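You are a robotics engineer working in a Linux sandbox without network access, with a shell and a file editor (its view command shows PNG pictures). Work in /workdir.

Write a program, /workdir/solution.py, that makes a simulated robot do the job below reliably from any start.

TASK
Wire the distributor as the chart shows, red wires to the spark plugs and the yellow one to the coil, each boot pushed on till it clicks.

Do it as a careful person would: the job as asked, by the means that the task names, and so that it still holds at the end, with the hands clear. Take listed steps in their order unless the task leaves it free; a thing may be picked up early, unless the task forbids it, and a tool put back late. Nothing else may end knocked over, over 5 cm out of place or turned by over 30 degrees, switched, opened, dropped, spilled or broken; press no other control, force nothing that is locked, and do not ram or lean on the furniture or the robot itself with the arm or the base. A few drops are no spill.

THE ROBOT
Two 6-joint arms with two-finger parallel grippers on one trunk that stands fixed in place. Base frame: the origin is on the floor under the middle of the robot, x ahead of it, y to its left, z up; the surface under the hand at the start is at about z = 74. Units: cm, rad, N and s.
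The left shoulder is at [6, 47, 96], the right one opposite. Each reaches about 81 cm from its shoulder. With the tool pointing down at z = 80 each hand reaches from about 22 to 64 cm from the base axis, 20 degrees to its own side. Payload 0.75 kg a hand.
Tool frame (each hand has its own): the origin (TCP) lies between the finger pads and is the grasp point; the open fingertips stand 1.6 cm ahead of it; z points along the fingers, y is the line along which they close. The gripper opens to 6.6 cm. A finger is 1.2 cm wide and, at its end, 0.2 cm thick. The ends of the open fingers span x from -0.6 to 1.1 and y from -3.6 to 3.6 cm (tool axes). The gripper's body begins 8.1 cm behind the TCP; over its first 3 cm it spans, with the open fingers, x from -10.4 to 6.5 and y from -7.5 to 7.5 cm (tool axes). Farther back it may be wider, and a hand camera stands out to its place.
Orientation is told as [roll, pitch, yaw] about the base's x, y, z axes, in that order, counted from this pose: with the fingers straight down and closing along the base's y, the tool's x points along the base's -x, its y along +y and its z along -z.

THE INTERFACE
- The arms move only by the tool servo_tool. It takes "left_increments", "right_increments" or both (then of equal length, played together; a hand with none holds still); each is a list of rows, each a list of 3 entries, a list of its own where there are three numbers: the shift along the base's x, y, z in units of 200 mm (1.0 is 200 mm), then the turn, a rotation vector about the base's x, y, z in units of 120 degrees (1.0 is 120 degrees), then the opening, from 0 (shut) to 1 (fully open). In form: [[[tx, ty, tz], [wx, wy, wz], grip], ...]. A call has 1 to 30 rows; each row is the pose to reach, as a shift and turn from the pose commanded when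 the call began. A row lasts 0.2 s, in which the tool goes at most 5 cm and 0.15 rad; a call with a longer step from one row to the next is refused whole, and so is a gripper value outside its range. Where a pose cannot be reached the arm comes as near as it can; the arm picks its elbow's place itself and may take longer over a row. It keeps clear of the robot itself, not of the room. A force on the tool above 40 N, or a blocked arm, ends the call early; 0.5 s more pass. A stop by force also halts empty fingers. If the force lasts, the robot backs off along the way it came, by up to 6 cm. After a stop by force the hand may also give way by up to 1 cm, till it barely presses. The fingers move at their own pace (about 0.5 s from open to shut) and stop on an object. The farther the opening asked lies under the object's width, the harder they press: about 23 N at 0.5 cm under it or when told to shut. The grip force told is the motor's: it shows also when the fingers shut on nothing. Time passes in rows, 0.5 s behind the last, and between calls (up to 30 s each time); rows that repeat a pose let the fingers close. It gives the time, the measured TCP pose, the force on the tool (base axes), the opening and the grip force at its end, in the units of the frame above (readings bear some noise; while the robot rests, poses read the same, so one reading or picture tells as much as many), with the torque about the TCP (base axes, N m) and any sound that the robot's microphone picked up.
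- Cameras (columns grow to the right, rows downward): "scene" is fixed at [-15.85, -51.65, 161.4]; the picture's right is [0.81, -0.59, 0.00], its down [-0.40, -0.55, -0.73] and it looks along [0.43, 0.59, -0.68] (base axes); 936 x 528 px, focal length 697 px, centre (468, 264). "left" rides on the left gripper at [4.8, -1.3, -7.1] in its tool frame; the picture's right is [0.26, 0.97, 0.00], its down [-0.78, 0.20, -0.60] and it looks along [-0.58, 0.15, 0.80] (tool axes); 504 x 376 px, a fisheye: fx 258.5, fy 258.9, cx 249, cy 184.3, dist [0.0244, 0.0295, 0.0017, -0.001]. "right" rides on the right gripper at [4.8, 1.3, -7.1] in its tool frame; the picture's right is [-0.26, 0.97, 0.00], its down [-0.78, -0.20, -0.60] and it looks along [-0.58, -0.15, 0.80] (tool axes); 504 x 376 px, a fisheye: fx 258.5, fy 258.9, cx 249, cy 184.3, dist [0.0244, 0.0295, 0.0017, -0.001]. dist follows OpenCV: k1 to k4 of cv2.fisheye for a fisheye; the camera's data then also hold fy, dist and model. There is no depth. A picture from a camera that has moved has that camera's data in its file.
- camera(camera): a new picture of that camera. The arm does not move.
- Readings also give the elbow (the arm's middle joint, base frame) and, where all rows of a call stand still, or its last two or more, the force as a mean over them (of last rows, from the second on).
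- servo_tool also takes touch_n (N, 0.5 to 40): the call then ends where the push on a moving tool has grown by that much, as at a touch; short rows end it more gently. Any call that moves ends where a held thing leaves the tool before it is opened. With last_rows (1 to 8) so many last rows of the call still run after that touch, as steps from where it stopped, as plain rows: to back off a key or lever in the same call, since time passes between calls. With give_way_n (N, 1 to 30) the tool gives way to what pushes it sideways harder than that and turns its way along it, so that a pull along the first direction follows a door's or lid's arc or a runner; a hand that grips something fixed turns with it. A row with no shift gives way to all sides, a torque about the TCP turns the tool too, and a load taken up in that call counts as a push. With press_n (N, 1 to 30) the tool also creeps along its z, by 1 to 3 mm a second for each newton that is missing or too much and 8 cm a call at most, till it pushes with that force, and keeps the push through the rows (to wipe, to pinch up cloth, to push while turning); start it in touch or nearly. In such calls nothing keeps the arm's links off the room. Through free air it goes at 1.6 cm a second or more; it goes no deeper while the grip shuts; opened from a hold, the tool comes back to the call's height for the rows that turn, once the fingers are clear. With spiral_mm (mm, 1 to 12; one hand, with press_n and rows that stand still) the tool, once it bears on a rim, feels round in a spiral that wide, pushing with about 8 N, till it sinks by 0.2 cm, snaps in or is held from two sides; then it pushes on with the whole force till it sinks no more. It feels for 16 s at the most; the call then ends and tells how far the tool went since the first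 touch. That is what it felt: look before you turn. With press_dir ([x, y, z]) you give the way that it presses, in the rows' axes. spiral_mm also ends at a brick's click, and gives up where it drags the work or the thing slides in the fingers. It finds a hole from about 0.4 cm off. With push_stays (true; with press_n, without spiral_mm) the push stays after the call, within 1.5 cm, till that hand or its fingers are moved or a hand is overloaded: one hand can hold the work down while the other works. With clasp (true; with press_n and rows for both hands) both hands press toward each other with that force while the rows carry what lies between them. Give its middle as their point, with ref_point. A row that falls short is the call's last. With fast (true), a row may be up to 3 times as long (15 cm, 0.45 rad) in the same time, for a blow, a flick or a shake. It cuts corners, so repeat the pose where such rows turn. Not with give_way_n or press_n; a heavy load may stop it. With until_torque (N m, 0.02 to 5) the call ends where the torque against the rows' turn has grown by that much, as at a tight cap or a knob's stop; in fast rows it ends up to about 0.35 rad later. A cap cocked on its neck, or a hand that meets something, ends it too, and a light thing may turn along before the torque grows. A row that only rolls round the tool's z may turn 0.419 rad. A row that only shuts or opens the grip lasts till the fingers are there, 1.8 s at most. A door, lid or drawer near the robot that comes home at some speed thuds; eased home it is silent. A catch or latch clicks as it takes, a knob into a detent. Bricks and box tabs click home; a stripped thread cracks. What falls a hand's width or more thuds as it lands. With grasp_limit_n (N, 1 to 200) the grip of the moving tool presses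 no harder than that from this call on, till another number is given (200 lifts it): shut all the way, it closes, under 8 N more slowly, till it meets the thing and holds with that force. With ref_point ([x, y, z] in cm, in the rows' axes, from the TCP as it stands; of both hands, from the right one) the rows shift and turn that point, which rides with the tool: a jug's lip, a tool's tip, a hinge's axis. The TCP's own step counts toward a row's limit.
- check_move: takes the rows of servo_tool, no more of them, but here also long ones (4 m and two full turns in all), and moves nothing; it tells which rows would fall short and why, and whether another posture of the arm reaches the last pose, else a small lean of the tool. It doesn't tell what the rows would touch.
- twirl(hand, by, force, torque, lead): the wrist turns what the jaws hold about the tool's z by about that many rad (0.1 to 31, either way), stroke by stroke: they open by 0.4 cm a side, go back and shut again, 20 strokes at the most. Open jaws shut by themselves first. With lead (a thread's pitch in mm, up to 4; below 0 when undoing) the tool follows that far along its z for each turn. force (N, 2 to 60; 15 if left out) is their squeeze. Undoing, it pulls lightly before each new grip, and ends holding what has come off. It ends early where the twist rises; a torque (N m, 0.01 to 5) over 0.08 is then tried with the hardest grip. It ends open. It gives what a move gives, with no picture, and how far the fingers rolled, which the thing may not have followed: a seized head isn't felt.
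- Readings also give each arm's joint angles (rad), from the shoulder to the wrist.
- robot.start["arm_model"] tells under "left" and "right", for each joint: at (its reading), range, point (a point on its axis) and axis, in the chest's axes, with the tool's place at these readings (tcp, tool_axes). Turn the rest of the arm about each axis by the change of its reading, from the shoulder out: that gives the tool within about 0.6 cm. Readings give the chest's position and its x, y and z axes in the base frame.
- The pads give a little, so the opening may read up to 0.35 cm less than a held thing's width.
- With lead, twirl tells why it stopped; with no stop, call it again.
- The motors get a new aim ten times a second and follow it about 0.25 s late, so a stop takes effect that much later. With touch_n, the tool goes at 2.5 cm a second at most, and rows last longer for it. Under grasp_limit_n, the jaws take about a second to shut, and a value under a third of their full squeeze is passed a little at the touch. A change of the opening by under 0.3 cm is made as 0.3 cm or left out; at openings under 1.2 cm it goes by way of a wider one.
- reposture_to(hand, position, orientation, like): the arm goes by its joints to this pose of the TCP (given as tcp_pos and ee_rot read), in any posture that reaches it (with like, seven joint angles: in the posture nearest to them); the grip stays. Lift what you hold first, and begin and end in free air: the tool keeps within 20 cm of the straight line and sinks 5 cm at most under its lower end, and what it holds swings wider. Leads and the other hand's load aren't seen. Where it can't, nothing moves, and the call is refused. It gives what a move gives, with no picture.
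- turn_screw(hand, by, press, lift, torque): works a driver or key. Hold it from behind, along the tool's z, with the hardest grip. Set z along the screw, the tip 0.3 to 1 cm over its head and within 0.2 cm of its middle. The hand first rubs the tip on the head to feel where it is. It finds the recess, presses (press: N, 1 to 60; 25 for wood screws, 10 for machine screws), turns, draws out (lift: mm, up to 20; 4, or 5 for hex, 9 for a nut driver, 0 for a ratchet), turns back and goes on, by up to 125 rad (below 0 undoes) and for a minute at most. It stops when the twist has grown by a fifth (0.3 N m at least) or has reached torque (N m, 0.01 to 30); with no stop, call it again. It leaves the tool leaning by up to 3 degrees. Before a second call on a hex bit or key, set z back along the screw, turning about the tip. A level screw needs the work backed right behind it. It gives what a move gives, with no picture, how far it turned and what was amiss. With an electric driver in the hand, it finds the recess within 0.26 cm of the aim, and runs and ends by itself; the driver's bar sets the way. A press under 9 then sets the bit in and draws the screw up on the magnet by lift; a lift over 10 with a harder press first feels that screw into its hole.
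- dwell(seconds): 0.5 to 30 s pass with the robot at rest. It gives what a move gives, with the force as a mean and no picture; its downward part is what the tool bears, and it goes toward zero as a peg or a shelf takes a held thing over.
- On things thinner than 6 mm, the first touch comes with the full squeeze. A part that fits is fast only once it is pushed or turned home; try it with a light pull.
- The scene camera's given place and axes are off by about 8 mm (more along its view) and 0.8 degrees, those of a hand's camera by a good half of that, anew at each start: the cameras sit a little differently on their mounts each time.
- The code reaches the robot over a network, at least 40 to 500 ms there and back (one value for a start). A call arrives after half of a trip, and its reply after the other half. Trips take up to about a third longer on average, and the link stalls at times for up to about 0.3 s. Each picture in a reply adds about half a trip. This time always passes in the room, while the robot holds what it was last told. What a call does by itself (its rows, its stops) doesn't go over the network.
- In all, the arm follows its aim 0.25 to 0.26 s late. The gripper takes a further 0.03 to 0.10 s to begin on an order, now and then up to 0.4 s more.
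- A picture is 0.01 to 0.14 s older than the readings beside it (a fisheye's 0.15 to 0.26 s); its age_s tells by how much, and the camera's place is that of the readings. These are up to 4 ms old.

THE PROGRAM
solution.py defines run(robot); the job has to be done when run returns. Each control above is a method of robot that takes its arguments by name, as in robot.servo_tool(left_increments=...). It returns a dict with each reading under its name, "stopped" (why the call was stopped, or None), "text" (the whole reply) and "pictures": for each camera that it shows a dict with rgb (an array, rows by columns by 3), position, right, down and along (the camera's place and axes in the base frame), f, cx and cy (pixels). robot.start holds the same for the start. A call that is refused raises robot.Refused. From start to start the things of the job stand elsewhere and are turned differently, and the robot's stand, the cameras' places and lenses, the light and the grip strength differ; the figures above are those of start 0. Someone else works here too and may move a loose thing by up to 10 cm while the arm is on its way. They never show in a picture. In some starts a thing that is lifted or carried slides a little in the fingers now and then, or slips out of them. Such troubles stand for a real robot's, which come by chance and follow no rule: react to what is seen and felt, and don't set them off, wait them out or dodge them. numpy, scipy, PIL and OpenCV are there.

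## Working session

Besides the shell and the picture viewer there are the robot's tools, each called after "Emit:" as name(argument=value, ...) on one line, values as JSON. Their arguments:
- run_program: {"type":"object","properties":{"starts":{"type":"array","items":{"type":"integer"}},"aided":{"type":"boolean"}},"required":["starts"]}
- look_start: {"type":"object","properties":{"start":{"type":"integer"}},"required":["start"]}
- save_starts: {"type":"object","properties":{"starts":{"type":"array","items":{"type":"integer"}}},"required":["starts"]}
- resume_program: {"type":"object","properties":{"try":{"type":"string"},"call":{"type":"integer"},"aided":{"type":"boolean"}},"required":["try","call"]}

Start 0 reads:
t: 0.0
left_tcp_pos: [36.9, 41.14, 104.01]
left_ee_rot: [0.002, 0.011, 0.0]
left_contact_force: [0.1, -0.1, 0.7]
left_ft_torque: [0.03, -0.01, 0.0]
left_width: 6.61
left_gripper_force: 0.0
left_joint angles: [0.188, -0.138, 0.0, 1.794, 0.0, 1.497, 0.187]
left_elbow: [7.69, 46.7, 126.5]
right_tcp_pos: [39.59, -47.11, 103.66]
right_ee_rot: [-0.002, 0.009, 0.0]
right_contact_force: [-0.3, 0.2, 0.3]
right_ft_torque: [0.01, -0.01, -0.01]
right_width: 6.61
right_gripper_force: 0.0
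right_joint angles: [-0.002, -0.068, 0.0, 1.73, -0.002, 1.491, -0.003]
right_elbow: [9.89, -47.01, 126.3]
chest position: [-0.02, -0.0, 96.02]
chest axes: [[1.0, 0.0, 0.0], [0.0, 1.0, 0.0], [0.0, 0.0, 1.0]]
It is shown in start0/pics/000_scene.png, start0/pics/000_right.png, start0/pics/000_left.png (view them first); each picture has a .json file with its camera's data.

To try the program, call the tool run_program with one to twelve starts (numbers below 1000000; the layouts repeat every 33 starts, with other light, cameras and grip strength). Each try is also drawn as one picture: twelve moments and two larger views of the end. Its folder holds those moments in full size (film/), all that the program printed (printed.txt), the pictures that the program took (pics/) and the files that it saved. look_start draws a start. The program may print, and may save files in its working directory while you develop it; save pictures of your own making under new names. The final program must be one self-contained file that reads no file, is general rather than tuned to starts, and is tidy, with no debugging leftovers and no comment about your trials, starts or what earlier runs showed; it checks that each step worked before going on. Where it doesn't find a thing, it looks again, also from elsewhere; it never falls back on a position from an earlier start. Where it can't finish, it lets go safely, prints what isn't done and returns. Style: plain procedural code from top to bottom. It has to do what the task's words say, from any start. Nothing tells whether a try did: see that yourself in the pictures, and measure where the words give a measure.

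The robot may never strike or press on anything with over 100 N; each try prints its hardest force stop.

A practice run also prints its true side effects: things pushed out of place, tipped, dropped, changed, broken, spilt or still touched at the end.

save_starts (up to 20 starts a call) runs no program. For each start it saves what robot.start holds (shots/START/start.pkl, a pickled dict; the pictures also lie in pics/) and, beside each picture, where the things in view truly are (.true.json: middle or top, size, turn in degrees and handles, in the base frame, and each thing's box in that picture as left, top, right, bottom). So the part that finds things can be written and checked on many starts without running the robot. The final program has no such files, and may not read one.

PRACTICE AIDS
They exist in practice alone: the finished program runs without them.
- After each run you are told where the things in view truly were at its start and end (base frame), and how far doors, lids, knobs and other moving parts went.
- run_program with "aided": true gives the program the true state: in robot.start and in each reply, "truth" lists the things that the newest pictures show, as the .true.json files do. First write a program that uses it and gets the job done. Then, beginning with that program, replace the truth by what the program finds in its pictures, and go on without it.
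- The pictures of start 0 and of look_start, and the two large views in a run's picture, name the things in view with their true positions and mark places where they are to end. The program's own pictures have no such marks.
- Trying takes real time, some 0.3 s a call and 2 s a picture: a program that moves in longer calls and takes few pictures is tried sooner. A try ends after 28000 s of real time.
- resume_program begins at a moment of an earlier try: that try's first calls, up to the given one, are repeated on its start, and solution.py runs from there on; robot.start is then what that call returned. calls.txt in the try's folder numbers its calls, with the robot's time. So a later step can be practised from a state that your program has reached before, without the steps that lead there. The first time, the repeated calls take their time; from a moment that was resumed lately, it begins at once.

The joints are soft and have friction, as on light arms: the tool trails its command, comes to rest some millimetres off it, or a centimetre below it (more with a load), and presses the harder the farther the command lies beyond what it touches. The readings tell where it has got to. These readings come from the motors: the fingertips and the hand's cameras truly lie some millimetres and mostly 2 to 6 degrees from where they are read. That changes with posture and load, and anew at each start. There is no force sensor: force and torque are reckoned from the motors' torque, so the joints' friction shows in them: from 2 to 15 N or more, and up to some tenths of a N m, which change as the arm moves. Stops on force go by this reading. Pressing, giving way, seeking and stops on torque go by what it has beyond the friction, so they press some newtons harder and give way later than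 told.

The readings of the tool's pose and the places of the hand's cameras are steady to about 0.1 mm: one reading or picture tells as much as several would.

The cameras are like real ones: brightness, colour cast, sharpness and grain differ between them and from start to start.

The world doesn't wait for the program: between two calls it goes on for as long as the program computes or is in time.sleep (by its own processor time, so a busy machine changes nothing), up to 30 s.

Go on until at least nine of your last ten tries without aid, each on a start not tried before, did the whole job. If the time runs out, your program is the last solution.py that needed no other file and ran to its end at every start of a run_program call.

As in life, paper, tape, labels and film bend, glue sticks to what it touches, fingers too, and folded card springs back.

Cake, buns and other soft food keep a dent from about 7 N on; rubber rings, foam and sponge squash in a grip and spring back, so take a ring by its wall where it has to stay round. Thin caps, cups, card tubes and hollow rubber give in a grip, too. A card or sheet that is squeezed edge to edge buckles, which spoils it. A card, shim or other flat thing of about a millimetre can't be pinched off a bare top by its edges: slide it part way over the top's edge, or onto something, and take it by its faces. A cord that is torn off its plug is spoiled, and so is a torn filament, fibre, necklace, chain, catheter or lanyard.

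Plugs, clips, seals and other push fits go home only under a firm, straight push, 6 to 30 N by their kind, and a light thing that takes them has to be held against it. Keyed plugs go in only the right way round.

```bash
cd /workdir; ls -laR . | head -50; cat start0/pics/*.json; nproc; free -g; python3 -c "import sys; print(sys.version)"; pip list 2>/dev/null
```

```text
.:
total 16
drwxr-xr-x  4 agent agent 4096 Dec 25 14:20 .
drwxr-xr-x 22 root  root  4096 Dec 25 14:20 ..
drwxr-xr-x  2 agent agent 4096 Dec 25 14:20 pics
drwxr-xr-x  3 agent agent 4096 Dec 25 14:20 start0

./pics:
total 8
drwxr-xr-x 2 agent agent 4096 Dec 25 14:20 .
drwxr-xr-x 4 agent agent 4096 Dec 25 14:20 ..

./start0:
total 12
drwxr-xr-x 3 agent agent 4096 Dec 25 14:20 .
drwxr-xr-x 4 agent agent 4096 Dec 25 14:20 ..
drwxr-xr-x 2 agent agent 4096 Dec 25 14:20 pics

./start0/pics:
total 1316
drwxr-xr-x 2 agent agent   4096 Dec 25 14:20 .
drwxr-xr-x 3 agent agent   4096 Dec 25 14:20 ..
-rw-r--r-- 1 agent agent    268 Jan  1  1970 000_left.json
-rw-r--r-- 1 agent agent 254159 Jan  1  1970 000_left.png
-rw-r--r-- 1 agent agent    272 Jan  1  1970 000_right.json
-rw-r--r-- 1 agent agent 269617 Jan  1  1970 000_right.png
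-rw-r--r-- 1 agent agent    196 Jan  1  1970 000_scene.json
-rw-r--r-- 1 agent agent 796574 Jan  1  1970 000_scene.png
{"position": [32.18, 39.84, 111.28], "right": [-0.258, 0.9661, 0.0053], "down": [0.7823, 0.2057, 0.588], "along": [0.567, 0.1559, -0.8088], "f": 258.5, "cx": 249.0, "cy": 184.3, "fy": 258.9, "dist": [0.0244, 0.0295, 0.0017, -0.001], "model": "fisheye", "age_s": 0.206}{"position": [34.7, -45.86, 110.79], "right": [0.2533, 0.9674, -0.0045], "down": [0.7819, -0.202, 0.5898], "along": [0.5696, -0.1529, -0.8075], "f": 258.5, "cx": 249.0, "cy": 184.3, "fy": 258.9, "dist": [0.0244, 0.0295, 0.0017, -0.001], "model": "fisheye", "age_s": 0.184}{"position": [-15.85, -51.65, 161.4], "right": [0.807, -0.5906, 0.0], "down": [-0.4024, -0.5499, -0.7319], "along": [0.4322, 0.5906, -0.6814], "f": 696.7, "cx": 468.0, "cy": 264.0, "age_s": 0.041}2
               total        used        free      shared  buff/cache   available
Mem:               3           0           3           0           0           3
Swap:              0           0           0
3.13.15 (main, Aug  5 2026, 12:25:43) [GCC 15.3.0]
```

View /workdir/start0/pics/000_scene.png

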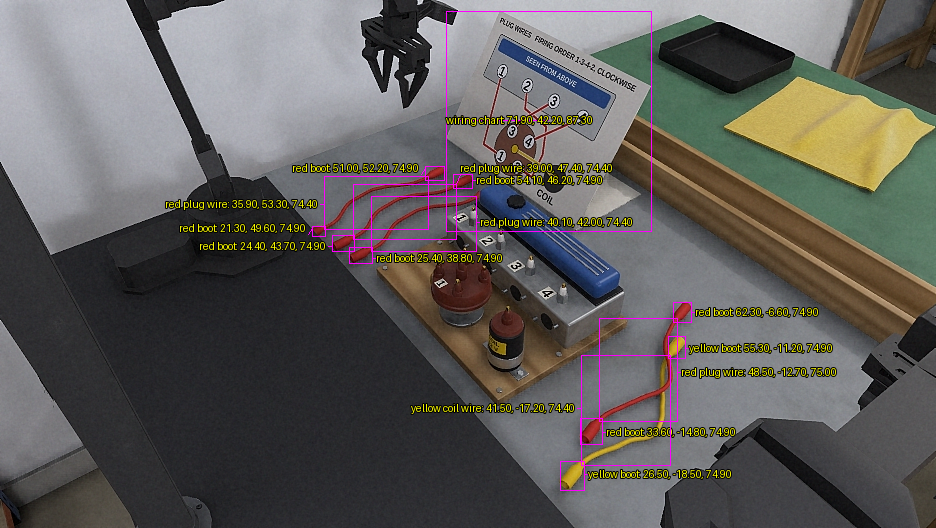

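View /workdir/start0/pics/000_right.png

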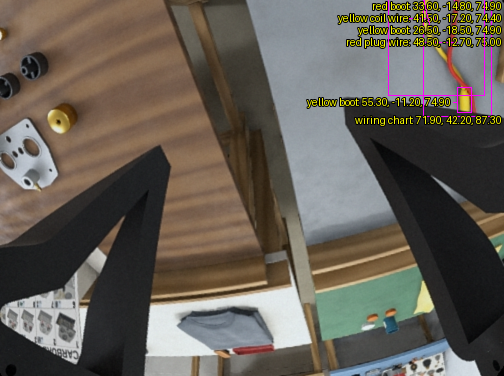

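View /workdir/start0/pics/000_left.png

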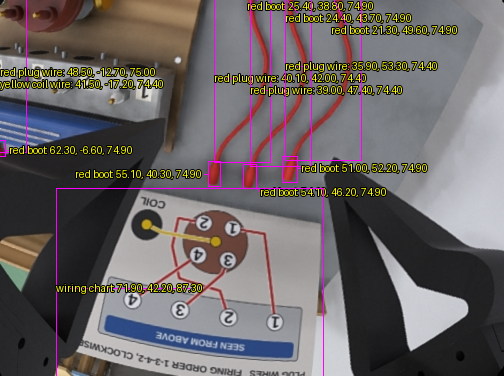

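Emit:
save_starts(starts=[0,1,2,3,4,5,6,7,8,9,10,11,12,13,14,15,16,17,18,19])

```text
shots/0: start.pkl, pics/000_scene.true.json, pics/000_right.true.json, pics/000_left.true.json
shots/1: start.pkl, pics/000_scene.true.json, pics/000_right.true.json, pics/000_left.true.json
shots/2: start.pkl, pics/000_scene.true.json, pics/000_right.true.json, pics/000_left.true.json
shots/3: start.pkl, pics/000_scene.true.json, pics/000_right.true.json, pics/000_left.true.json
shots/4: start.pkl, pics/000_scene.true.json, pics/000_right.true.json, pics/000_left.true.json
shots/5: start.pkl, pics/000_scene.true.json, pics/000_right.true.json, pics/000_left.true.json
shots/6: start.pkl, pics/000_scene.true.json, pics/000_right.true.json, pics/000_left.true.json
shots/7: start.pkl, pics/000_scene.true.json, pics/000_right.true.json, pics/000_left.true.json
shots/8: start.pkl, pics/000_scene.true.json, pics/000_right.true.json, pics/000_left.true.json
shots/9: start.pkl, pics/000_scene.true.json, pics/000_right.true.json, pics/000_left.true.json
shots/10: start.pkl, pics/000_scene.true.json, pics/000_right.true.json, pics/000_left.true.json
shots/11: start.pkl, pics/000_scene.true.json, pics/000_right.true.json, pics/000_left.true.json
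shots/12: start.pkl, pics/000_scene.true.json, pics/000_right.true.json, pics/000_left.true.json
shots/13: start.pkl, pics/000_scene.true.json, pics/000_right.true.json, pics/000_left.true.json
shots/14: start.pkl, pics/000_scene.true.json, pics/000_right.true.json, pics/000_left.true.json
shots/15: start.pkl, pics/000_scene.true.json, pics/000_right.true.json, pics/000_left.true.json
shots/16: start.pkl, pics/000_scene.true.json, pics/000_right.true.json, pics/000_left.true.json
shots/17: start.pkl, pics/000_scene.true.json, pics/000_right.true.json, pics/000_left.true.json
shots/18: start.pkl, pics/000_scene.true.json, pics/000_right.true.json, pics/000_left.true.json
shots/19: start.pkl, pics/000_scene.true.json, pics/000_right.true.json, pics/000_left.true.json
```

```bash
cd /workdir; ls -R shots/0; cat shots/0/pics/000_scene.true.json; echo; python3 -c "
import pickle
s=pickle.load(open('shots/0/start.pkl','rb'))
for k,v in s.items():
    if k=='pictures':
        for c,p in v.items(): print(c,{a:(b if a!='rgb' else b.shape) for a,b in p.items()})
    else: print(k,repr(v))
"; python3 -c "
import numpy, scipy, PIL, cv2
print(numpy.__version__, scipy.__version__, PIL.__version__, cv2.__version__)"; python3 -c "help('modules')" 2>/dev/null | head -120
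```

```text
shots/0:
pics
start.pkl

shots/0/pics:
000_left.json
000_left.png
000_left.true.json
000_right.json
000_right.png
000_right.true.json
000_scene.json
000_scene.png
000_scene.true.json
{"time_s": 0.0, "things": [{"name": "red plug wire", "centre": [40.1, 42.0, 74.4], "corners": [[27.3, 38.9, 74.9], [27.3, 38.9, 74.9], [53.2, 40.2, 74.9], [53.2, 40.2, 74.9]], "top_z": 74.9, "box": [371, 196, 476, 251]}, {"name": "red boot", "centre": [25.4, 38.8, 74.9], "size": [1.8, 1.8, 4.2], "yaw": -87.0, "tilt": 90, "foot_top_z": [74.0, 75.8], "box": [349, 247, 372, 263]}, {"name": "red boot", "centre": [55.1, 40.3, 74.9], "size": [1.8, 1.8, 4.2], "yaw": -87.0, "tilt": 90, "foot_top_z": [74.0, 75.8]}, {"name": "red plug wire", "centre": [39.0, 47.4, 74.4], "corners": [[26.3, 43.9, 74.9], [26.3, 43.9, 74.9], [52.2, 46.1, 74.9], [52.2, 46.1, 74.9]], "top_z": 74.9, "box": [353, 184, 456, 239]}, {"name": "red boot", "centre": [24.4, 43.7, 74.9], "size": [1.8, 1.8, 4.2], "yaw": -85.0, "tilt": 90, "foot_top_z": [74.0, 75.8], "box": [332, 235, 354, 251]}, {"name": "red boot", "centre": [54.1, 46.2, 74.9], "size": [1.8, 1.8, 4.2], "yaw": -85.0, "tilt": 90, "foot_top_z": [74.0, 75.8], "box": [453, 174, 472, 188]}, {"name": "red plug wire", "centre": [35.9, 53.3, 74.4], "corners": [[23.2, 49.7, 74.9], [23.2, 49.7, 74.9], [49.1, 52.0, 74.9], [49.1, 52.0, 74.9]], "top_z": 74.9, "box": [324, 176, 428, 229]}, {"name": "red boot", "centre": [21.3, 49.6, 74.9], "size": [1.8, 1.8, 4.2], "yaw": -85.0, "tilt": 90, "foot_top_z": [74.0, 75.8], "box": [312, 226, 325, 236]}, {"name": "red boot", "centre": [51.0, 52.2, 74.9], "size": [1.8, 1.8, 4.2], "yaw": -85.0, "tilt": 90, "foot_top_z": [74.0, 75.8], "box": [425, 166, 444, 180]}, {"name": "red plug wire", "centre": [48.5, -12.7, 75.0], "corners":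 [[35.5, -14.2, 74.9], [35.5, -14.2, 74.9], [60.4, -7.1, 74.9], [60.4, -7.1, 74.9]], "top_z": 75.7, "box": [599, 318, 677, 421]}, {"name": "red boot", "centre": [33.6, -14.8, 74.9], "size": [1.8, 1.8, 4.2], "yaw": -74.0, "tilt": 90, "foot_top_z": [74.0, 75.8], "box": [580, 418, 602, 444]}, {"name": "red boot", "centre": [62.3, -6.6, 74.9], "size": [1.8, 1.8, 4.2], "yaw": -75.0, "tilt": 90, "foot_top_z": [74.0, 75.8], "box": [673, 302, 691, 322]}, {"name": "yellow coil wire", "centre": [41.5, -17.2, 74.4], "corners": [[28.3, -18.1, 74.9], [28.3, -18.1, 74.9], [53.5, -11.7, 74.9], [53.5, -11.7, 74.9]], "top_z": 74.9, "box": [581, 355, 670, 465]}, {"name": "yellow boot", "centre": [26.5, -18.5, 74.9], "size": [1.8, 1.8, 4.2], "yaw": -76.0, "tilt": 90, "foot_top_z": [74.0, 75.8], "box": [560, 461, 584, 490]}, {"name": "yellow boot", "centre": [55.3, -11.2, 74.9], "size": [1.8, 1.8, 4.2], "yaw": -76.0, "tilt": 90, "foot_top_z": [74.0, 75.8], "box": [668, 336, 685, 358]}, {"name": "wiring chart", "centre": [71.9, 42.2, 87.3], "size": [42.0, 19.3, 26.5], "yaw": -88.0, "tilt": 0, "foot_top_z": [74.0, 100.5], "box": [446, 11, 651, 231]}]}
stopped None
text 't: 0.0\nleft_tcp_pos: [36.9, 41.14, 104.01]\nleft_ee_rot: [0.002, 0.011, 0.0]\nleft_contact_force: [0.1, -0.1, 0.7]\nleft_ft_torque: [0.03, -0.01, 0.0]\nleft_width: 6.61\nleft_gripper_force: 0.0\nleft_joint angles: [0.188, -0.138, 0.0, 1.794, 0.0, 1.497, 0.187]\nleft_elbow: [7.69, 46.7, 126.5]\nright_tcp_pos: [39.59, -47.11, 103.66]\nright_ee_rot: [-0.002, 0.009, 0.0]\nright_contact_force: [-0.3, 0.2, 0.3]\nright_ft_torque: [0.01, -0.01, -0.01]\nright_width: 6.61\nright_gripper_force: 0.0\nright_joint angles: [-0.002, -0.068, 0.0, 1.73, -0.002, 1.491, -0.003]\nright_elbow: [9.89, -47.01, 126.3]\nchest position: [-0.02, -0.0, 96.02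]\nchest axes: [[1.0, 0.0, 0.0], [0.0, 1.0, 0.0], [0.0, 0.0, 1.0]]'
t 0.0
left_tcp_pos [36.9, 41.14, 104.01]
left_ee_rot [0.002, 0.011, 0.0]
left_contact_force [0.1, -0.1, 0.7]
left_ft_torque [0.03, -0.01, 0.0]
left_width 6.61
left_gripper_force 0.0
left_joint angles [0.188, -0.138, 0.0, 1.794, 0.0, 1.497, 0.187]
left_elbow [7.69, 46.7, 126.5]
right_tcp_pos [39.59, -47.11, 103.66]
right_ee_rot [-0.002, 0.009, 0.0]
right_contact_force [-0.3, 0.2, 0.3]
right_ft_torque [0.01, -0.01, -0.01]
right_width 6.61
right_gripper_force 0.0
right_joint angles [-0.002, -0.068, 0.0, 1.73, -0.002, 1.491, -0.003]
right_elbow [9.89, -47.01, 126.3]
chest position [-0.02, -0.0, 96.02]
chest axes [[1.0, 0.0, 0.0], [0.0, 1.0, 0.0], [0.0, 0.0, 1.0]]
scene {'position': array([-15.85, -51.65, 161.4 ]), 'right': array([ 0.807 , -0.5906,  0.    ]), 'down': array([-0.4024, -0.5499, -0.7319]), 'along': array([ 0.4322,  0.5906, -0.6814]), 'f': 696.7, 'cx': 468.0, 'cy': 264.0, 'age_s': 0.041, 'rgb': (528, 936, 3)}
right {'position': array([ 34.7 , -45.86, 110.79]), 'right': array([ 0.2533,  0.9674, -0.0045]), 'down': array([ 0.7819, -0.202 ,  0.5898]), 'along': array([ 0.5696, -0.1529, -0.8075]), 'f': 258.5, 'cx': 249.0, 'cy': 184.3, 'fy': 258.9, 'dist': array([ 0.0244,  0.0295,  0.0017, -0.001 ]), 'model': 'fisheye', 'age_s': 0.184, 'rgb': (376, 504, 3)}
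left {'position': array([ 32.18,  39.84, 111.28]), 'right': array([-0.258 ,  0.9661,  0.0053]), 'down': array([0.7823, 0.2057, 0.588 ]), 'along': array([ 0.567 ,  0.1559, -0.8088]), 'f': 258.5, 'cx': 249.0, 'cy': 184.3, 'fy': 258.9, 'dist': array([ 0.0244,  0.0295,  0.0017, -0.001 ]), 'model': 'fisheye', 'age_s': 0.206, 'rgb': (376, 504, 3)}
arm_model {'left': {'at': [0.18762, -0.13806, 0.0, 1.79385, -0.00017, 1.49749, 0.18675], 'range': [[-3.05433, 3.05433], [-1.81514, 1.22173], [0.0, 0.0], [0.03491, 3.10669], [-3.05433, 3.05433], [-1.8326, 2.19911], [-3.05433, 3.05433]], 'point': [[6.0, 47.0, -4.8], [6.0, 47.0, 0.0], [6.0, 47.0, 0.0], [7.74, 46.67, 30.53], [27.32, 42.95, 28.84], [37.11, 41.09, 27.99], [36.99, 41.12, 17.52]], 'axis': [[0.0, 0.0, -1.0], [0.1866, 0.9824, 0.0], [0.0, 0.0, 0.0], [0.1866, 0.9824, 0.0], [-0.9789, 0.1859, 0.0848], [0.1866, 0.9824, 0.0003], [0.0114, -0.0024, 0.9999]], 'slides': [False, False, False, False, False, False, False], 'tcp': [36.89, 41.14, 8.02], 'tool_axes': [[-0.9999, 0.0001, 0.0106], [0.0002, 1.0, 0.0024], [-0.0106, 0.0024, -0.9999]]}, 'right': {'at': [-0.00175, -0.06824, 0.0, 1.7291, -0.00227, 1.48981, -0.00314], 'range': [[-3.05433, 3.05433], [-1.81514, 1.22173], [0.0, 0.0], [0.03491, 3.10669], [-3.05433, 3.05433], [-1.8326, 2.19911], [-3.05433, 3.05433]], 'point': [[6.0, -47.0, -4.8], [6.0, -47.0, 0.0], [6.0, -47.0, 0.0], [9.89, -47.01, 30.34], [29.81, -47.04, 28.54], [39.77, -47.06, 27.64], [39.68, -47.08, 17.16]], 'axis': [[0.0, 0.0, 1.0], [0.0018, 1.0, 0.0], [0.0, 0.0, 0.0], [0.0018, 1.0, 0.0], [0.9959, -0.0018, -0.0899], [0.0016, 1.0, -0.0023], [-0.009, -0.0022, -1.0]], 'slides': [False, False, False, False, False, False, False], 'tcp': [39.6, -47.11, 7.67], 'tool_axes': [[-1.0, -0.0008, 0.0082], [-0.0008, 1.0, -0.0022], [-0.0082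, -0.0022, -1.0]]}}
2.3.5 1.16.1 12.3.0 4.12.0

Please wait a moment while I gather a list of all available modules...

OpenGL              _stat               fcntl               readline
PIL                 _statistics         filecmp             reprlib
__future__          _string             fileinput           resource
__hello__           _strptime           fnmatch             rlcompleter
__phello__          _struct             fractions           robot_link
_abc                _suggestions        fsspec              runpy
_aix_support        _symtable           ftplib              sched
_android_support    _sysconfig          functools           scipy
_apple_support      _sysconfigdata__linux_x86_64-linux-gnu gc                  secrets
_ast                _testbuffer         genericpath         select
_asyncio            _testcapi           getopt              selectors
_bisect             _testclinic         getpass             shelve
_blake2             _testclinic_limited gettext             shlex
_bz2                _testexternalinspection glfw                shutil
_codecs             _testimportmultiple glob                signal
_codecs_cn          _testinternalcapi   graphlib            site
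_codecs_hk          _testlimitedcapi    grp                 smtplib
_codecs_iso2022     _testmultiphase     gzip                socket
_codecs_jp          _testsinglephase    hashlib             socketserver
_codecs_kr          _thread             heapq               sqlite3
_codecs_tw          _threading_local    hmac                sre_compile
_collections        _tokenize           html                sre_constants
_collections_abc    _tracemalloc        http                sre_parse
_colorize           _typing             idlelib             ssl
_compat_pickle      _uuid               imaplib             stat
_compression        _warnings           importlib           statistics
_contextvars        _weakref            importlib_resources string
_csv                _weakrefset         inspect             stringprep
_ctypes             _xxtestfuzz         io                  struct
_ctypes_test        _zoneinfo           ipaddress           subprocess
_curses             abc                 itertools           symtable
_curses_panel       absl                json                sys
_datetime           antigravity         keyword             sysconfig
_dbm                argparse            linecache           syslog
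_decimal            array               locale              tabnanny
_elementtree        ast                 logging             tarfile
_functools          asyncio             lzma                tempfile
_gdbm               atexit              mailbox             termios
_hashlib            base64              marshal             test
_heapq              bdb                 math                textwrap
_imp                binascii            mimetypes           this
_interpchannels     bisect              mmap                threading
_interpqueues       builtins            modulefinder        time
_interpreters       bz2                 mujoco              timeit
_io                 cProfile            multiprocessing     tkinter
_ios_support        calendar            netrc               token
_json               cmath               ntpath              tokenize
_locale             cmd                 nturl2path          tomllib
_lsprof             code                numbers             trace
_lzma               codecs              numpy               traceback
_markupbase         codeop              opcode              tracemalloc
_md5                collections         operator            tty
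_multibytecodec     colorsys            optparse            turtle
_multiprocessing    compileall          os                  turtledemo
_opcode             concurrent          pathlib             types
_opcode_metadata    configparser        pdb                 typing
_operator           contextlib          pickle              typing_extensions
_osx_support        contextvars         pickletools         unicodedata
_pickle             copy                pkgutil             unittest
_posixshmem         copyreg             platform            urllib
_posixsubprocess    csv                 plistlib            uuid
_py_abc             ctypes              poplib              venv
_pydatetime         curses              posix               warnings
_pydecimal          cv2                 posixpath           wave
_pyio               dataclasses         pprint              weakref
_pylong             datetime            profile             webbrowser
_pyrepl             dbm                 pstats              wsgiref
_queue              decimal             pty                 xml
_random             difflib             pwd                 xmlrpc
_sha1               dis                 py_compile          xxlimited
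_sha2               doctest             pyclbr              xxlimited_35
_sha3               email               pydoc               xxsubtype
_signal             encodings           pydoc_data          zipapp
_sitebuiltins       ensurepip           pyexpat             zipfile
_socket             enum                queue               zipimport
_sqlite3            errno               quopri              zipp
_sre                etils               random              zlib
_ssl                faulthandler        re                  zoneinfo

Enter any module name to get more help.  Or, type "modules spam" to search
for modules whose name or summary contain the string "spam".
```

```bash
cd /workdir; mkdir -p v; cat > mont.py <<'E'
import sys,cv2,numpy as np
def mont(ims,cols,out=None):
    h=max(i.shape[0] for i in ims); w=max(i.shape[1] for i in ims)
    rows=(len(ims)+cols-1)//cols
    M=np.zeros((rows*h,cols*w,3),np.uint8)
    for k,i in enumerate(ims):
        M[(k//cols)*h:(k//cols)*h+i.shape[0],(k%cols)*w:(k%cols)*w+i.shape[1]]=i
    if out: cv2.imwrite(out,M)
    return M
E
python3 -c "
from mont import *
import pickle
for b in range(5):
    ims=[]
    for s in range(b*4,b*4+4):
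        im=pickle.load(open(f'shots/{s}/start.pkl','rb'))['pictures']['scene']['rgb'][:,:,::-1].copy()
        cv2.putText(im,str(s),(10,30),0,1,(0,255,255),2); ims.append(im)
    mont(ims,2,f'v/sc{b}.png')
"
```

```text
(no output)
```

View /workdir/v/sc0.png

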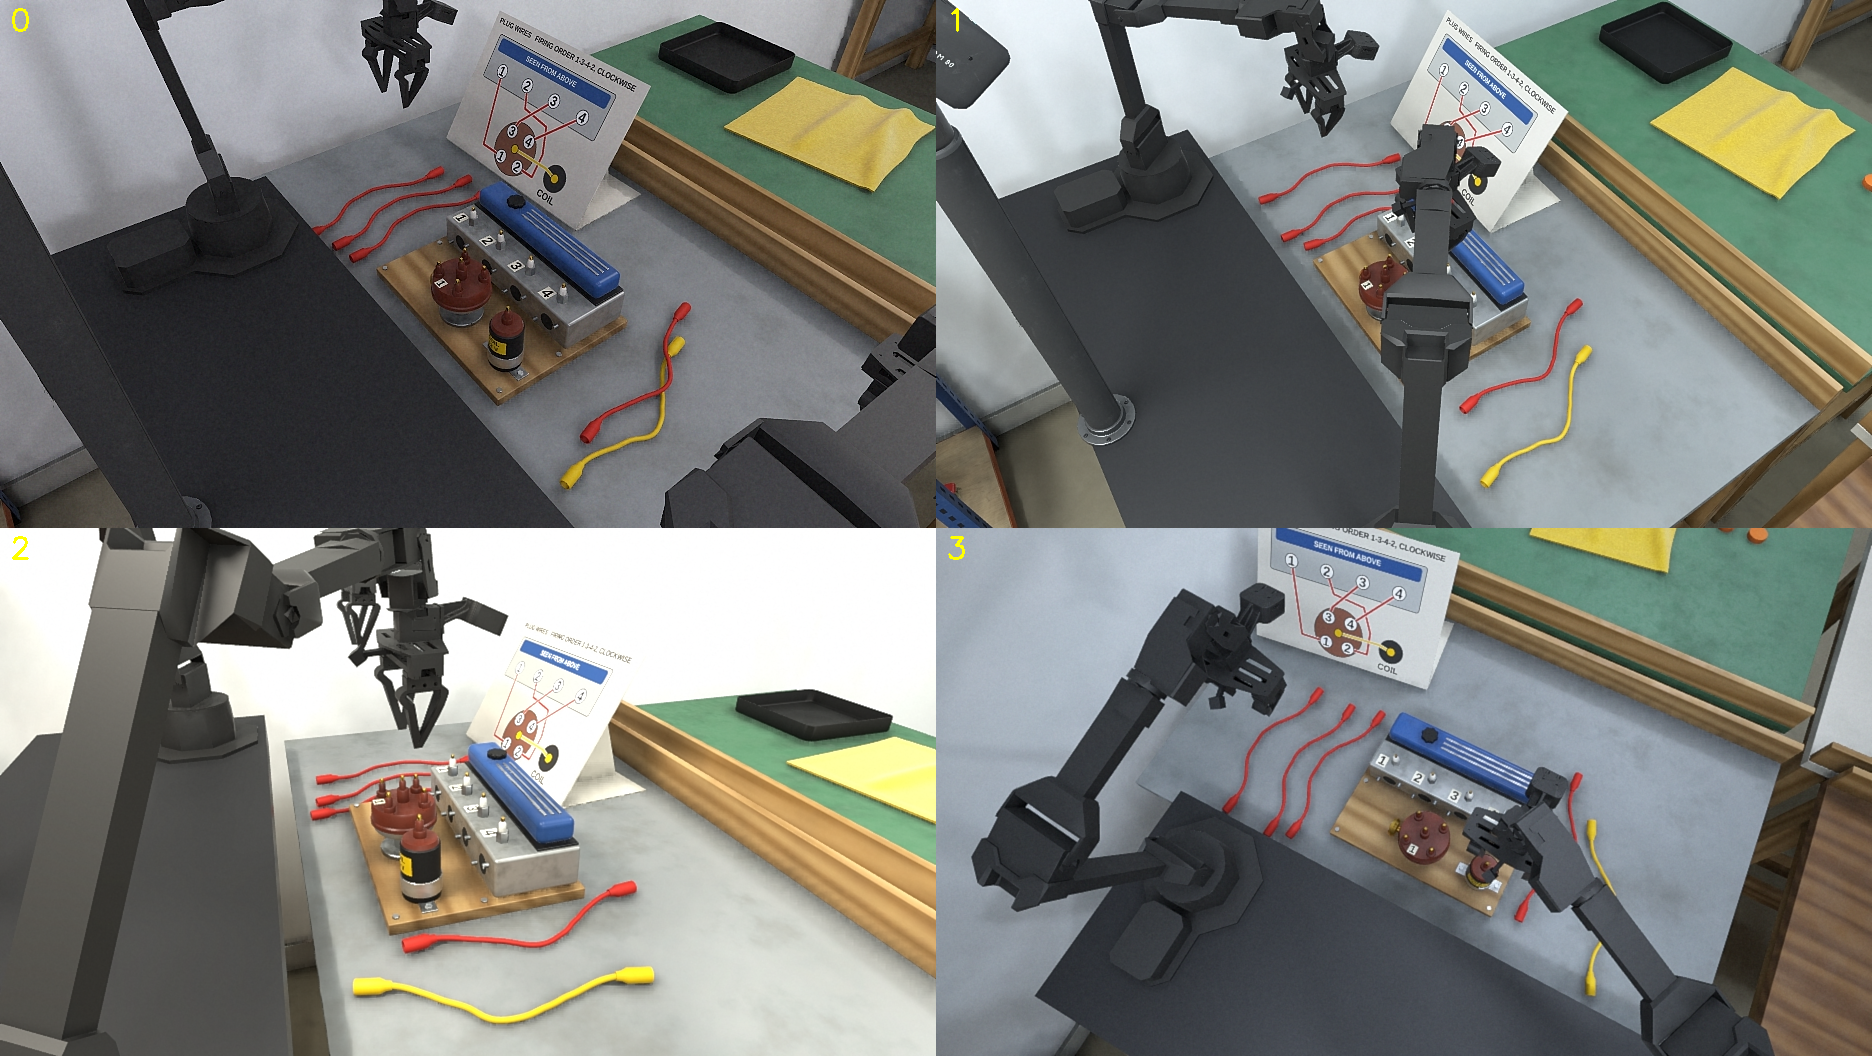

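View /workdir/v/sc1.png

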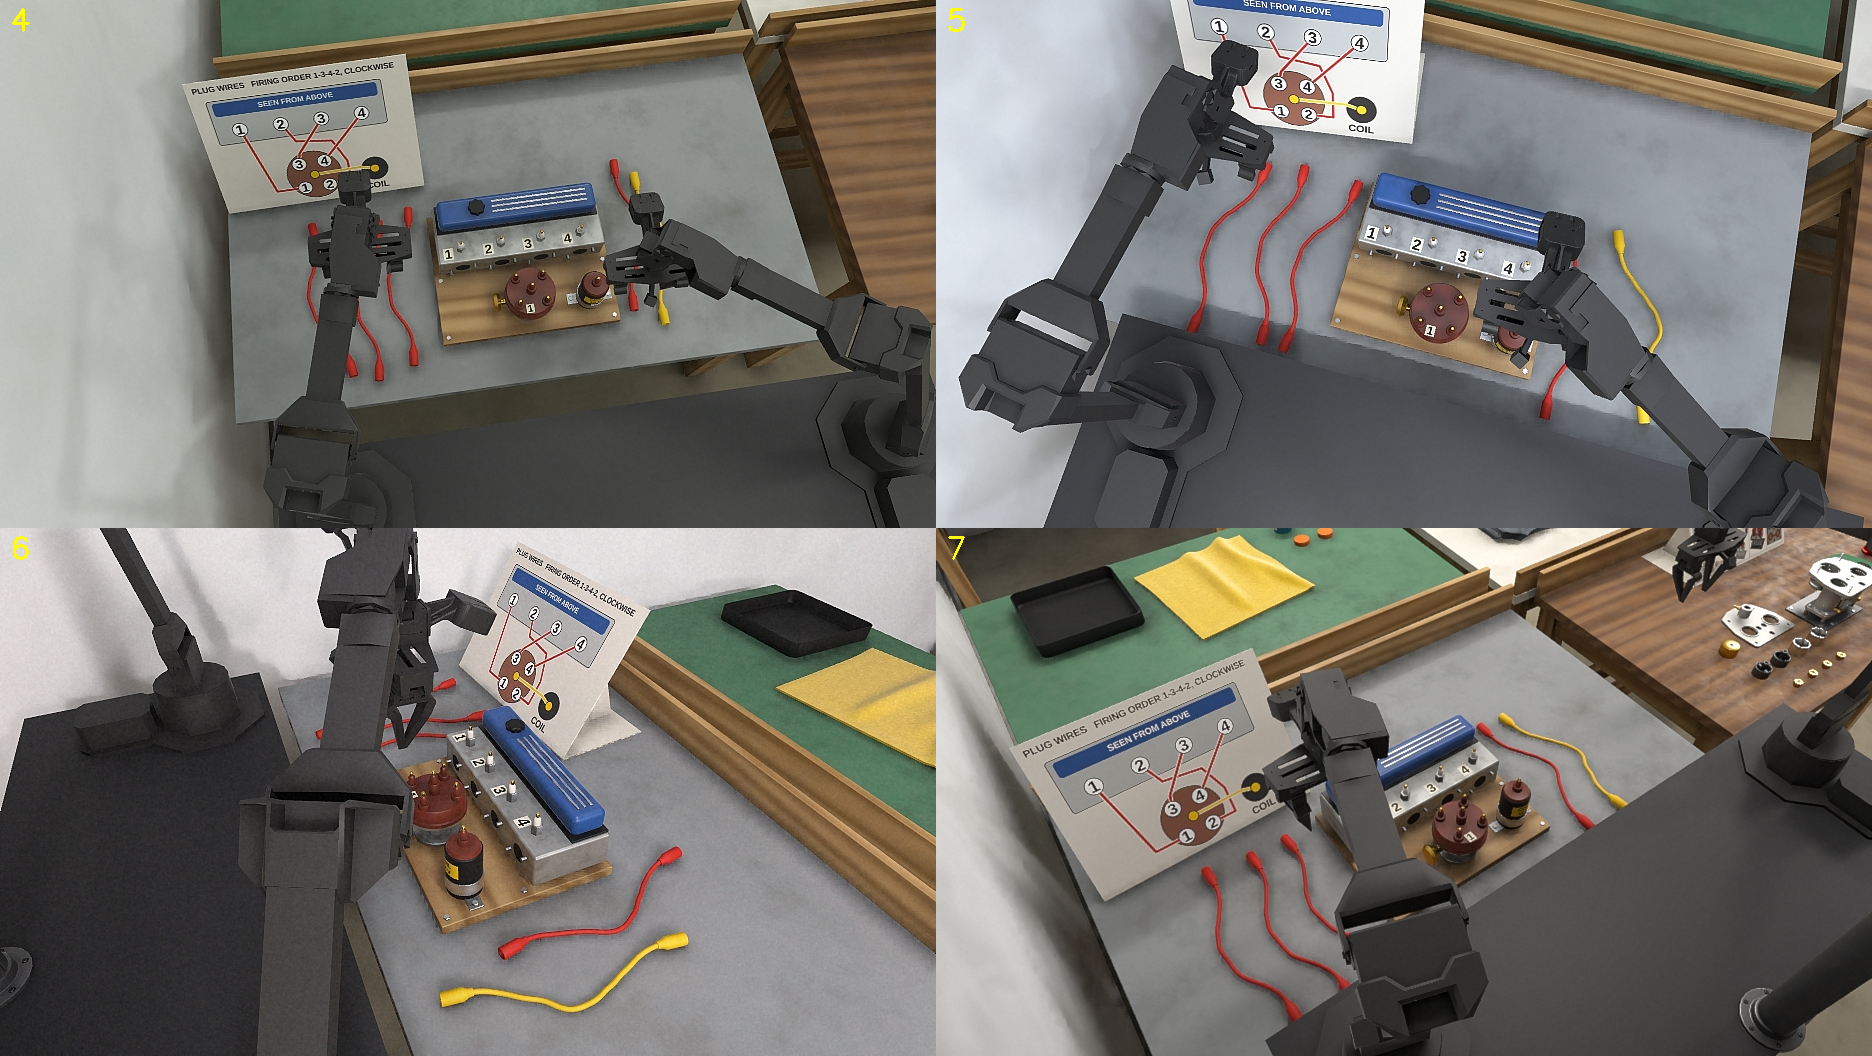

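Emit:
save_starts(starts=[20,21,22,23,24,25,26,27,28,29,30,31,32,33,34,35,36,37,38,39])

```text
shots/20: start.pkl, pics/000_scene.true.json, pics/000_right.true.json, pics/000_left.true.json
shots/21: start.pkl, pics/000_scene.true.json, pics/000_right.true.json, pics/000_left.true.json
shots/22: start.pkl, pics/000_scene.true.json, pics/000_right.true.json, pics/000_left.true.json
shots/23: start.pkl, pics/000_scene.true.json, pics/000_right.true.json, pics/000_left.true.json
shots/24: start.pkl, pics/000_scene.true.json, pics/000_right.true.json, pics/000_left.true.json
shots/25: start.pkl, pics/000_scene.true.json, pics/000_right.true.json, pics/000_left.true.json
shots/26: start.pkl, pics/000_scene.true.json, pics/000_right.true.json, pics/000_left.true.json
shots/27: start.pkl, pics/000_scene.true.json, pics/000_right.true.json, pics/000_left.true.json
shots/28: start.pkl, pics/000_scene.true.json, pics/000_right.true.json, pics/000_left.true.json
shots/29: start.pkl, pics/000_scene.true.json, pics/000_right.true.json, pics/000_left.true.json
shots/30: start.pkl, pics/000_scene.true.json, pics/000_right.true.json, pics/000_left.true.json
shots/31: start.pkl, pics/000_scene.true.json, pics/000_right.true.json, pics/000_left.true.json
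shots/32: start.pkl, pics/000_scene.true.json, pics/000_right.true.json, pics/000_left.true.json
shots/33: start.pkl, pics/000_scene.true.json, pics/000_right.true.json, pics/000_left.true.json
shots/34: start.pkl, pics/000_scene.true.json, pics/000_right.true.json, pics/000_left.true.json
shots/35: start.pkl, pics/000_scene.true.json, pics/000_right.true.json, pics/000_left.true.json
shots/36: start.pkl, pics/000_scene.true.json, pics/000_right.true.json, pics/000_left.true.json
shots/37: start.pkl, pics/000_scene.true.json, pics/000_right.true.json, pics/000_left.true.json
shots/38: start.pkl, pics/000_scene.true.json, pics/000_right.true.json, pics/000_left.true.json
shots/39: start.pkl, pics/000_scene.true.json, pics/000_right.true.json, pics/000_left.true.json
```

```bash
cd /workdir; python3 -c "
from mont import *
import pickle,json
for b in range(3):
    ims=[]
    for s in range(8+b*9,8+b*9+9):
        im=pickle.load(open(f'shots/{s}/start.pkl','rb'))['pictures']['scene']['rgb'][:,:,::-1].copy()
        im=cv2.resize(im,(640,361),interpolation=cv2.INTER_AREA)
        cv2.putText(im,str(s),(10,30),0,1,(0,255,255),2); ims.append(im)
    mont(ims,3,f'v/sc{b}.png')
for s in range(40):
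    S=pickle.load(open(f'shots/{s}/start.pkl','rb'))
    th={}
    for c in ['scene','left','right']:
        for t in json.load(open(f'shots/{s}/pics/000_{c}.true.json'))['things']:
            th[(t['name'],tuple(t['centre']))]=t
    ch=[t for t in th.values() if t['name']=='wiring chart']
    print(s,'L',np.round(S['left_tcp_pos']),'R',np.round(S['right_tcp_pos']),'cam',np.round(S['pictures']['scene']['position']),round(S['pictures']['scene']['f']),'chart',[(t['centre'],t['yaw']) for t in ch], set(t['name'] for t in th.values())-{'red boot','yellow boot','wiring chart','red plug wire','yellow coil wire'}, S['chest position'], S['arm_model']['left']['point'][1])
"
```

```text
0 L [ 37.  41. 104.] R [ 40. -47. 104.] cam [-16. -52. 161.] 697 chart [([71.9, 42.2, 87.3], -88.0)] set() [-0.02, -0.0, 96.02] [6.0, 47.0, 0.0]
1 L [ 30.  19. 109.] R [ 34. -10. 103.] cam [-13. -72. 187.] 725 chart [] set() [0.0, 0.02, 96.0] [6.0, 47.0, 0.0]
2 L [ 35.  35. 103.] R [ 35.  -5. 101.] cam [ 20. -71. 124.] 616 chart [([74.0, 40.3, 87.3], -84.0)] set() [-0.0, -0.01, 96.01] [6.0, 47.0, 0.0]
3 L [ 30.  45. 112.] R [ 29.   0. 101.] cam [  3.   6. 185.] 563 chart [] set() [-0.02, 0.0, 95.99] [6.0, 47.0, 0.0]
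4 L [ 42.  39. 108.] R [ 35.  -6. 101.] cam [  2.  28. 217.] 725 chart [] set() [-0.01, -0.01, 96.0] [6.0, 47.0, 0.0]
5 L [ 40.  44. 105.] R [ 29.  -1. 107.] cam [ 15.  11. 187.] 639 chart [([69.4, 45.0, 87.3], -83.0)] set() [-0.01, 0.0, 95.99] [6.0, 47.0, 0.0]
6 L [ 38.  41. 107.] R [ 29.   1. 104.] cam [ 14. -56. 141.] 592 chart [([73.5, 41.7, 87.3], -85.0)] set() [-0.0, 0.0, 96.0] [6.0, 47.0, 0.0]
7 L [ 31.  40. 107.] R [ 40. -47. 104.] cam [-15.  62. 173.] 625 chart [] {'float'} [-0.0, -0.01, 96.0] [6.0, 47.0, 0.0]
8 L [ 38.  38. 109.] R [ 35.  -1. 101.] cam [  1. -43. 201.] 681 chart [] set() [-0.0, -0.01, 96.01] [6.0, 47.0, 0.0]
9 L [ 38.  26. 106.] R [ 34.  -9. 101.] cam [ -0.  56. 163.] 725 chart [] set() [-0.0, 0.01, 96.0] [6.0, 47.0, 0.0]
10 L [ 35.  34. 110.] R [ 35.  -5. 101.] cam [ 17.  10. 185.] 575 chart [] set() [0.0, -0.01, 95.98] [6.0, 47.0, 0.0]
11 L [ 34.  39. 106.] R [ 29.  -4. 107.] cam [ 24. -58. 150.] 526 chart [] set() [-0.0, -0.0, 96.0] [6.0, 47.0, 0.0]
12 L [ 35.  33. 103.] R [ 29.  -2. 104.] cam [-13.   3. 149.] 371 chart [] set() [-0.01, -0.02, 96.0] [6.0, 47.0, 0.0]
13 L [ 36.  20. 103.] R [ 28.  -9. 108.] cam [-13.   0. 149.] 412 chart [] set() [0.01, 0.02, 96.0] [6.0, 47.0, 0.0]
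14 L [ 28.  38. 110.] R [ 29.   2. 101.] cam [ 22.  50. 182.] 560 chart [] set() [0.01, 0.01, 96.03] [6.0, 47.0, 0.0]
15 L [ 35.  24. 108.] R [ 35.  -6. 101.] cam [ 17. -44. 165.] 541 chart [] set() [0.01, 0.01, 95.99] [6.0, 47.0, 0.0]
16 L [ 40.  28. 108.] R [ 35.  -3. 101.] cam [ 25. -66. 140.] 581 chart [] set() [-0.0, 0.01, 95.99] [6.0, 47.0, 0.0]
17 L [ 32.  27. 112.] R [ 29.  -0. 101.] cam [-13. -98. 203.] 725 chart [] set() [-0.01, 0.01, 96.02] [6.0, 47.0, 0.0]
18 L [ 42.  42. 107.] R [ 29.   1. 101.] cam [-13.   1. 149.] 329 chart [([71.7, 38.6, 87.3], -97.0)] set() [-0.02, -0.0, 95.99] [6.0, 47.0, 0.0]
19 L [ 32.  33. 106.] R [ 35.  -1. 101.] cam [ 30. -60. 142.] 583 chart [] set() [-0.01, 0.02, 96.0] [6.0, 47.0, 0.0]
20 L [ 42.  42. 108.] R [ 29.  -3. 104.] cam [ 12.  34. 180.] 725 chart [([73.6, 42.1, 87.3], -86.0)] set() [0.01, 0.01, 96.01] [6.0, 47.0, 0.0]
21 L [ 26.  13. 108.] R [ 29.  -5. 105.] cam [ 18. -59. 155.] 525 chart [] set() [-0.0, 0.02, 96.02] [6.0, 47.0, 0.0]
22 L [ 32.  27. 108.] R [ 35.  -5. 101.] cam [  -9. -114.  196.] 725 chart [] set() [-0.0, -0.0, 96.02] [6.0, 47.0, 0.0]
23 L [ 28.  21. 112.] R [ 35.  -3. 101.] cam [-12.  -0. 150.] 434 chart [] set() [0.0, 0.0, 96.0] [6.0, 47.0, 0.0]
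24 L [ 30.  38. 104.] R [ 35.  -1. 101.] cam [-25. -75. 160.] 725 chart [] set() [-0.01, -0.03, 95.99] [6.0, 47.0, 0.0]
25 L [ 32.  39. 111.] R [ 40. -47. 104.] cam [-20. -69. 194.] 725 chart [] {'booster'} [0.0, 0.0, 96.0] [6.0, 47.0, 0.0]
26 L [ 31.  35. 105.] R [ 29.   3. 101.] cam [ 14. -49. 156.] 576 chart [([70.2, 37.5, 87.3], -87.0)] set() [0.0, -0.0, 96.0] [6.0, 47.0, 0.0]
27 L [ 32.  27. 110.] R [ 35.  -1. 101.] cam [-13. -45. 194.] 725 chart [] set() [0.0, 0.0, 96.0] [6.0, 47.0, 0.0]
28 L [ 31.  17. 105.] R [ 28.  -6. 107.] cam [ 17. -62. 150.] 553 chart [] set() [0.0, 0.0, 96.01] [6.0, 47.0, 0.0]
29 L [ 37.  25. 104.] R [ 35.  -7. 101.] cam [  6.   0. 215.] 725 chart [] set() [0.02, 0.01, 96.01] [6.0, 47.0, 0.0]
30 L [ 35.  34. 109.] R [ 29.  -3. 105.] cam [ 13. -62. 145.] 658 chart [] set() [0.01, 0.01, 96.0] [6.0, 47.0, 0.0]
31 L [ 31.  17. 105.] R [ 34.  -9. 101.] cam [ -26. -140.  141.] 725 chart [] set() [-0.0, 0.01, 95.98] [6.0, 47.0, 0.0]
32 L [ 36.  21. 104.] R [ 34.  -8. 101.] cam [ 17. -66. 147.] 579 chart [] set() [0.0, -0.0, 95.99] [6.0, 47.0, 0.0]
33 L [ 33.  48. 110.] R [ 29.   1. 101.] cam [ 20.  70. 168.] 630 chart [] set() [-0.01, -0.0, 96.01] [6.0, 47.0, 0.0]
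34 L [ 30.  20. 110.] R [ 29.  -4. 108.] cam [  4.  20. 217.] 725 chart [] set() [-0.01, -0.0, 95.99] [6.0, 47.0, 0.0]
35 L [ 40.  40. 103.] R [ 35.  -4. 101.] cam [ 13. -84. 170.] 725 chart [([74.0, 40.2, 87.3], -84.0)] set() [0.02, 0.01, 95.99] [6.0, 47.0, 0.0]
36 L [ 28.  38. 111.] R [ 29.   3. 101.] cam [ -1.  19. 221.] 725 chart [] set() [0.02, 0.0, 95.98] [6.0, 47.0, 0.0]
37 L [ 32.  27. 112.] R [ 29.  -1. 106.] cam [-19. -81. 214.] 725 chart [] set() [-0.01, 0.01, 96.0] [6.0, 47.0, 0.0]
38 L [ 38.  34. 108.] R [ 35.  -4. 101.] cam [  5.  17. 184.] 725 chart [([69.4, 45.0, 87.3], -83.0)] set() [0.01, 0.01, 96.01] [6.0, 47.0, 0.0]
39 L [ 28.  22. 113.] R [ 35.  -4. 101.] cam [ 11.  62. 166.] 700 chart [] set() [0.01, 0.01, 95.99] [6.0, 47.0, 0.0]
```

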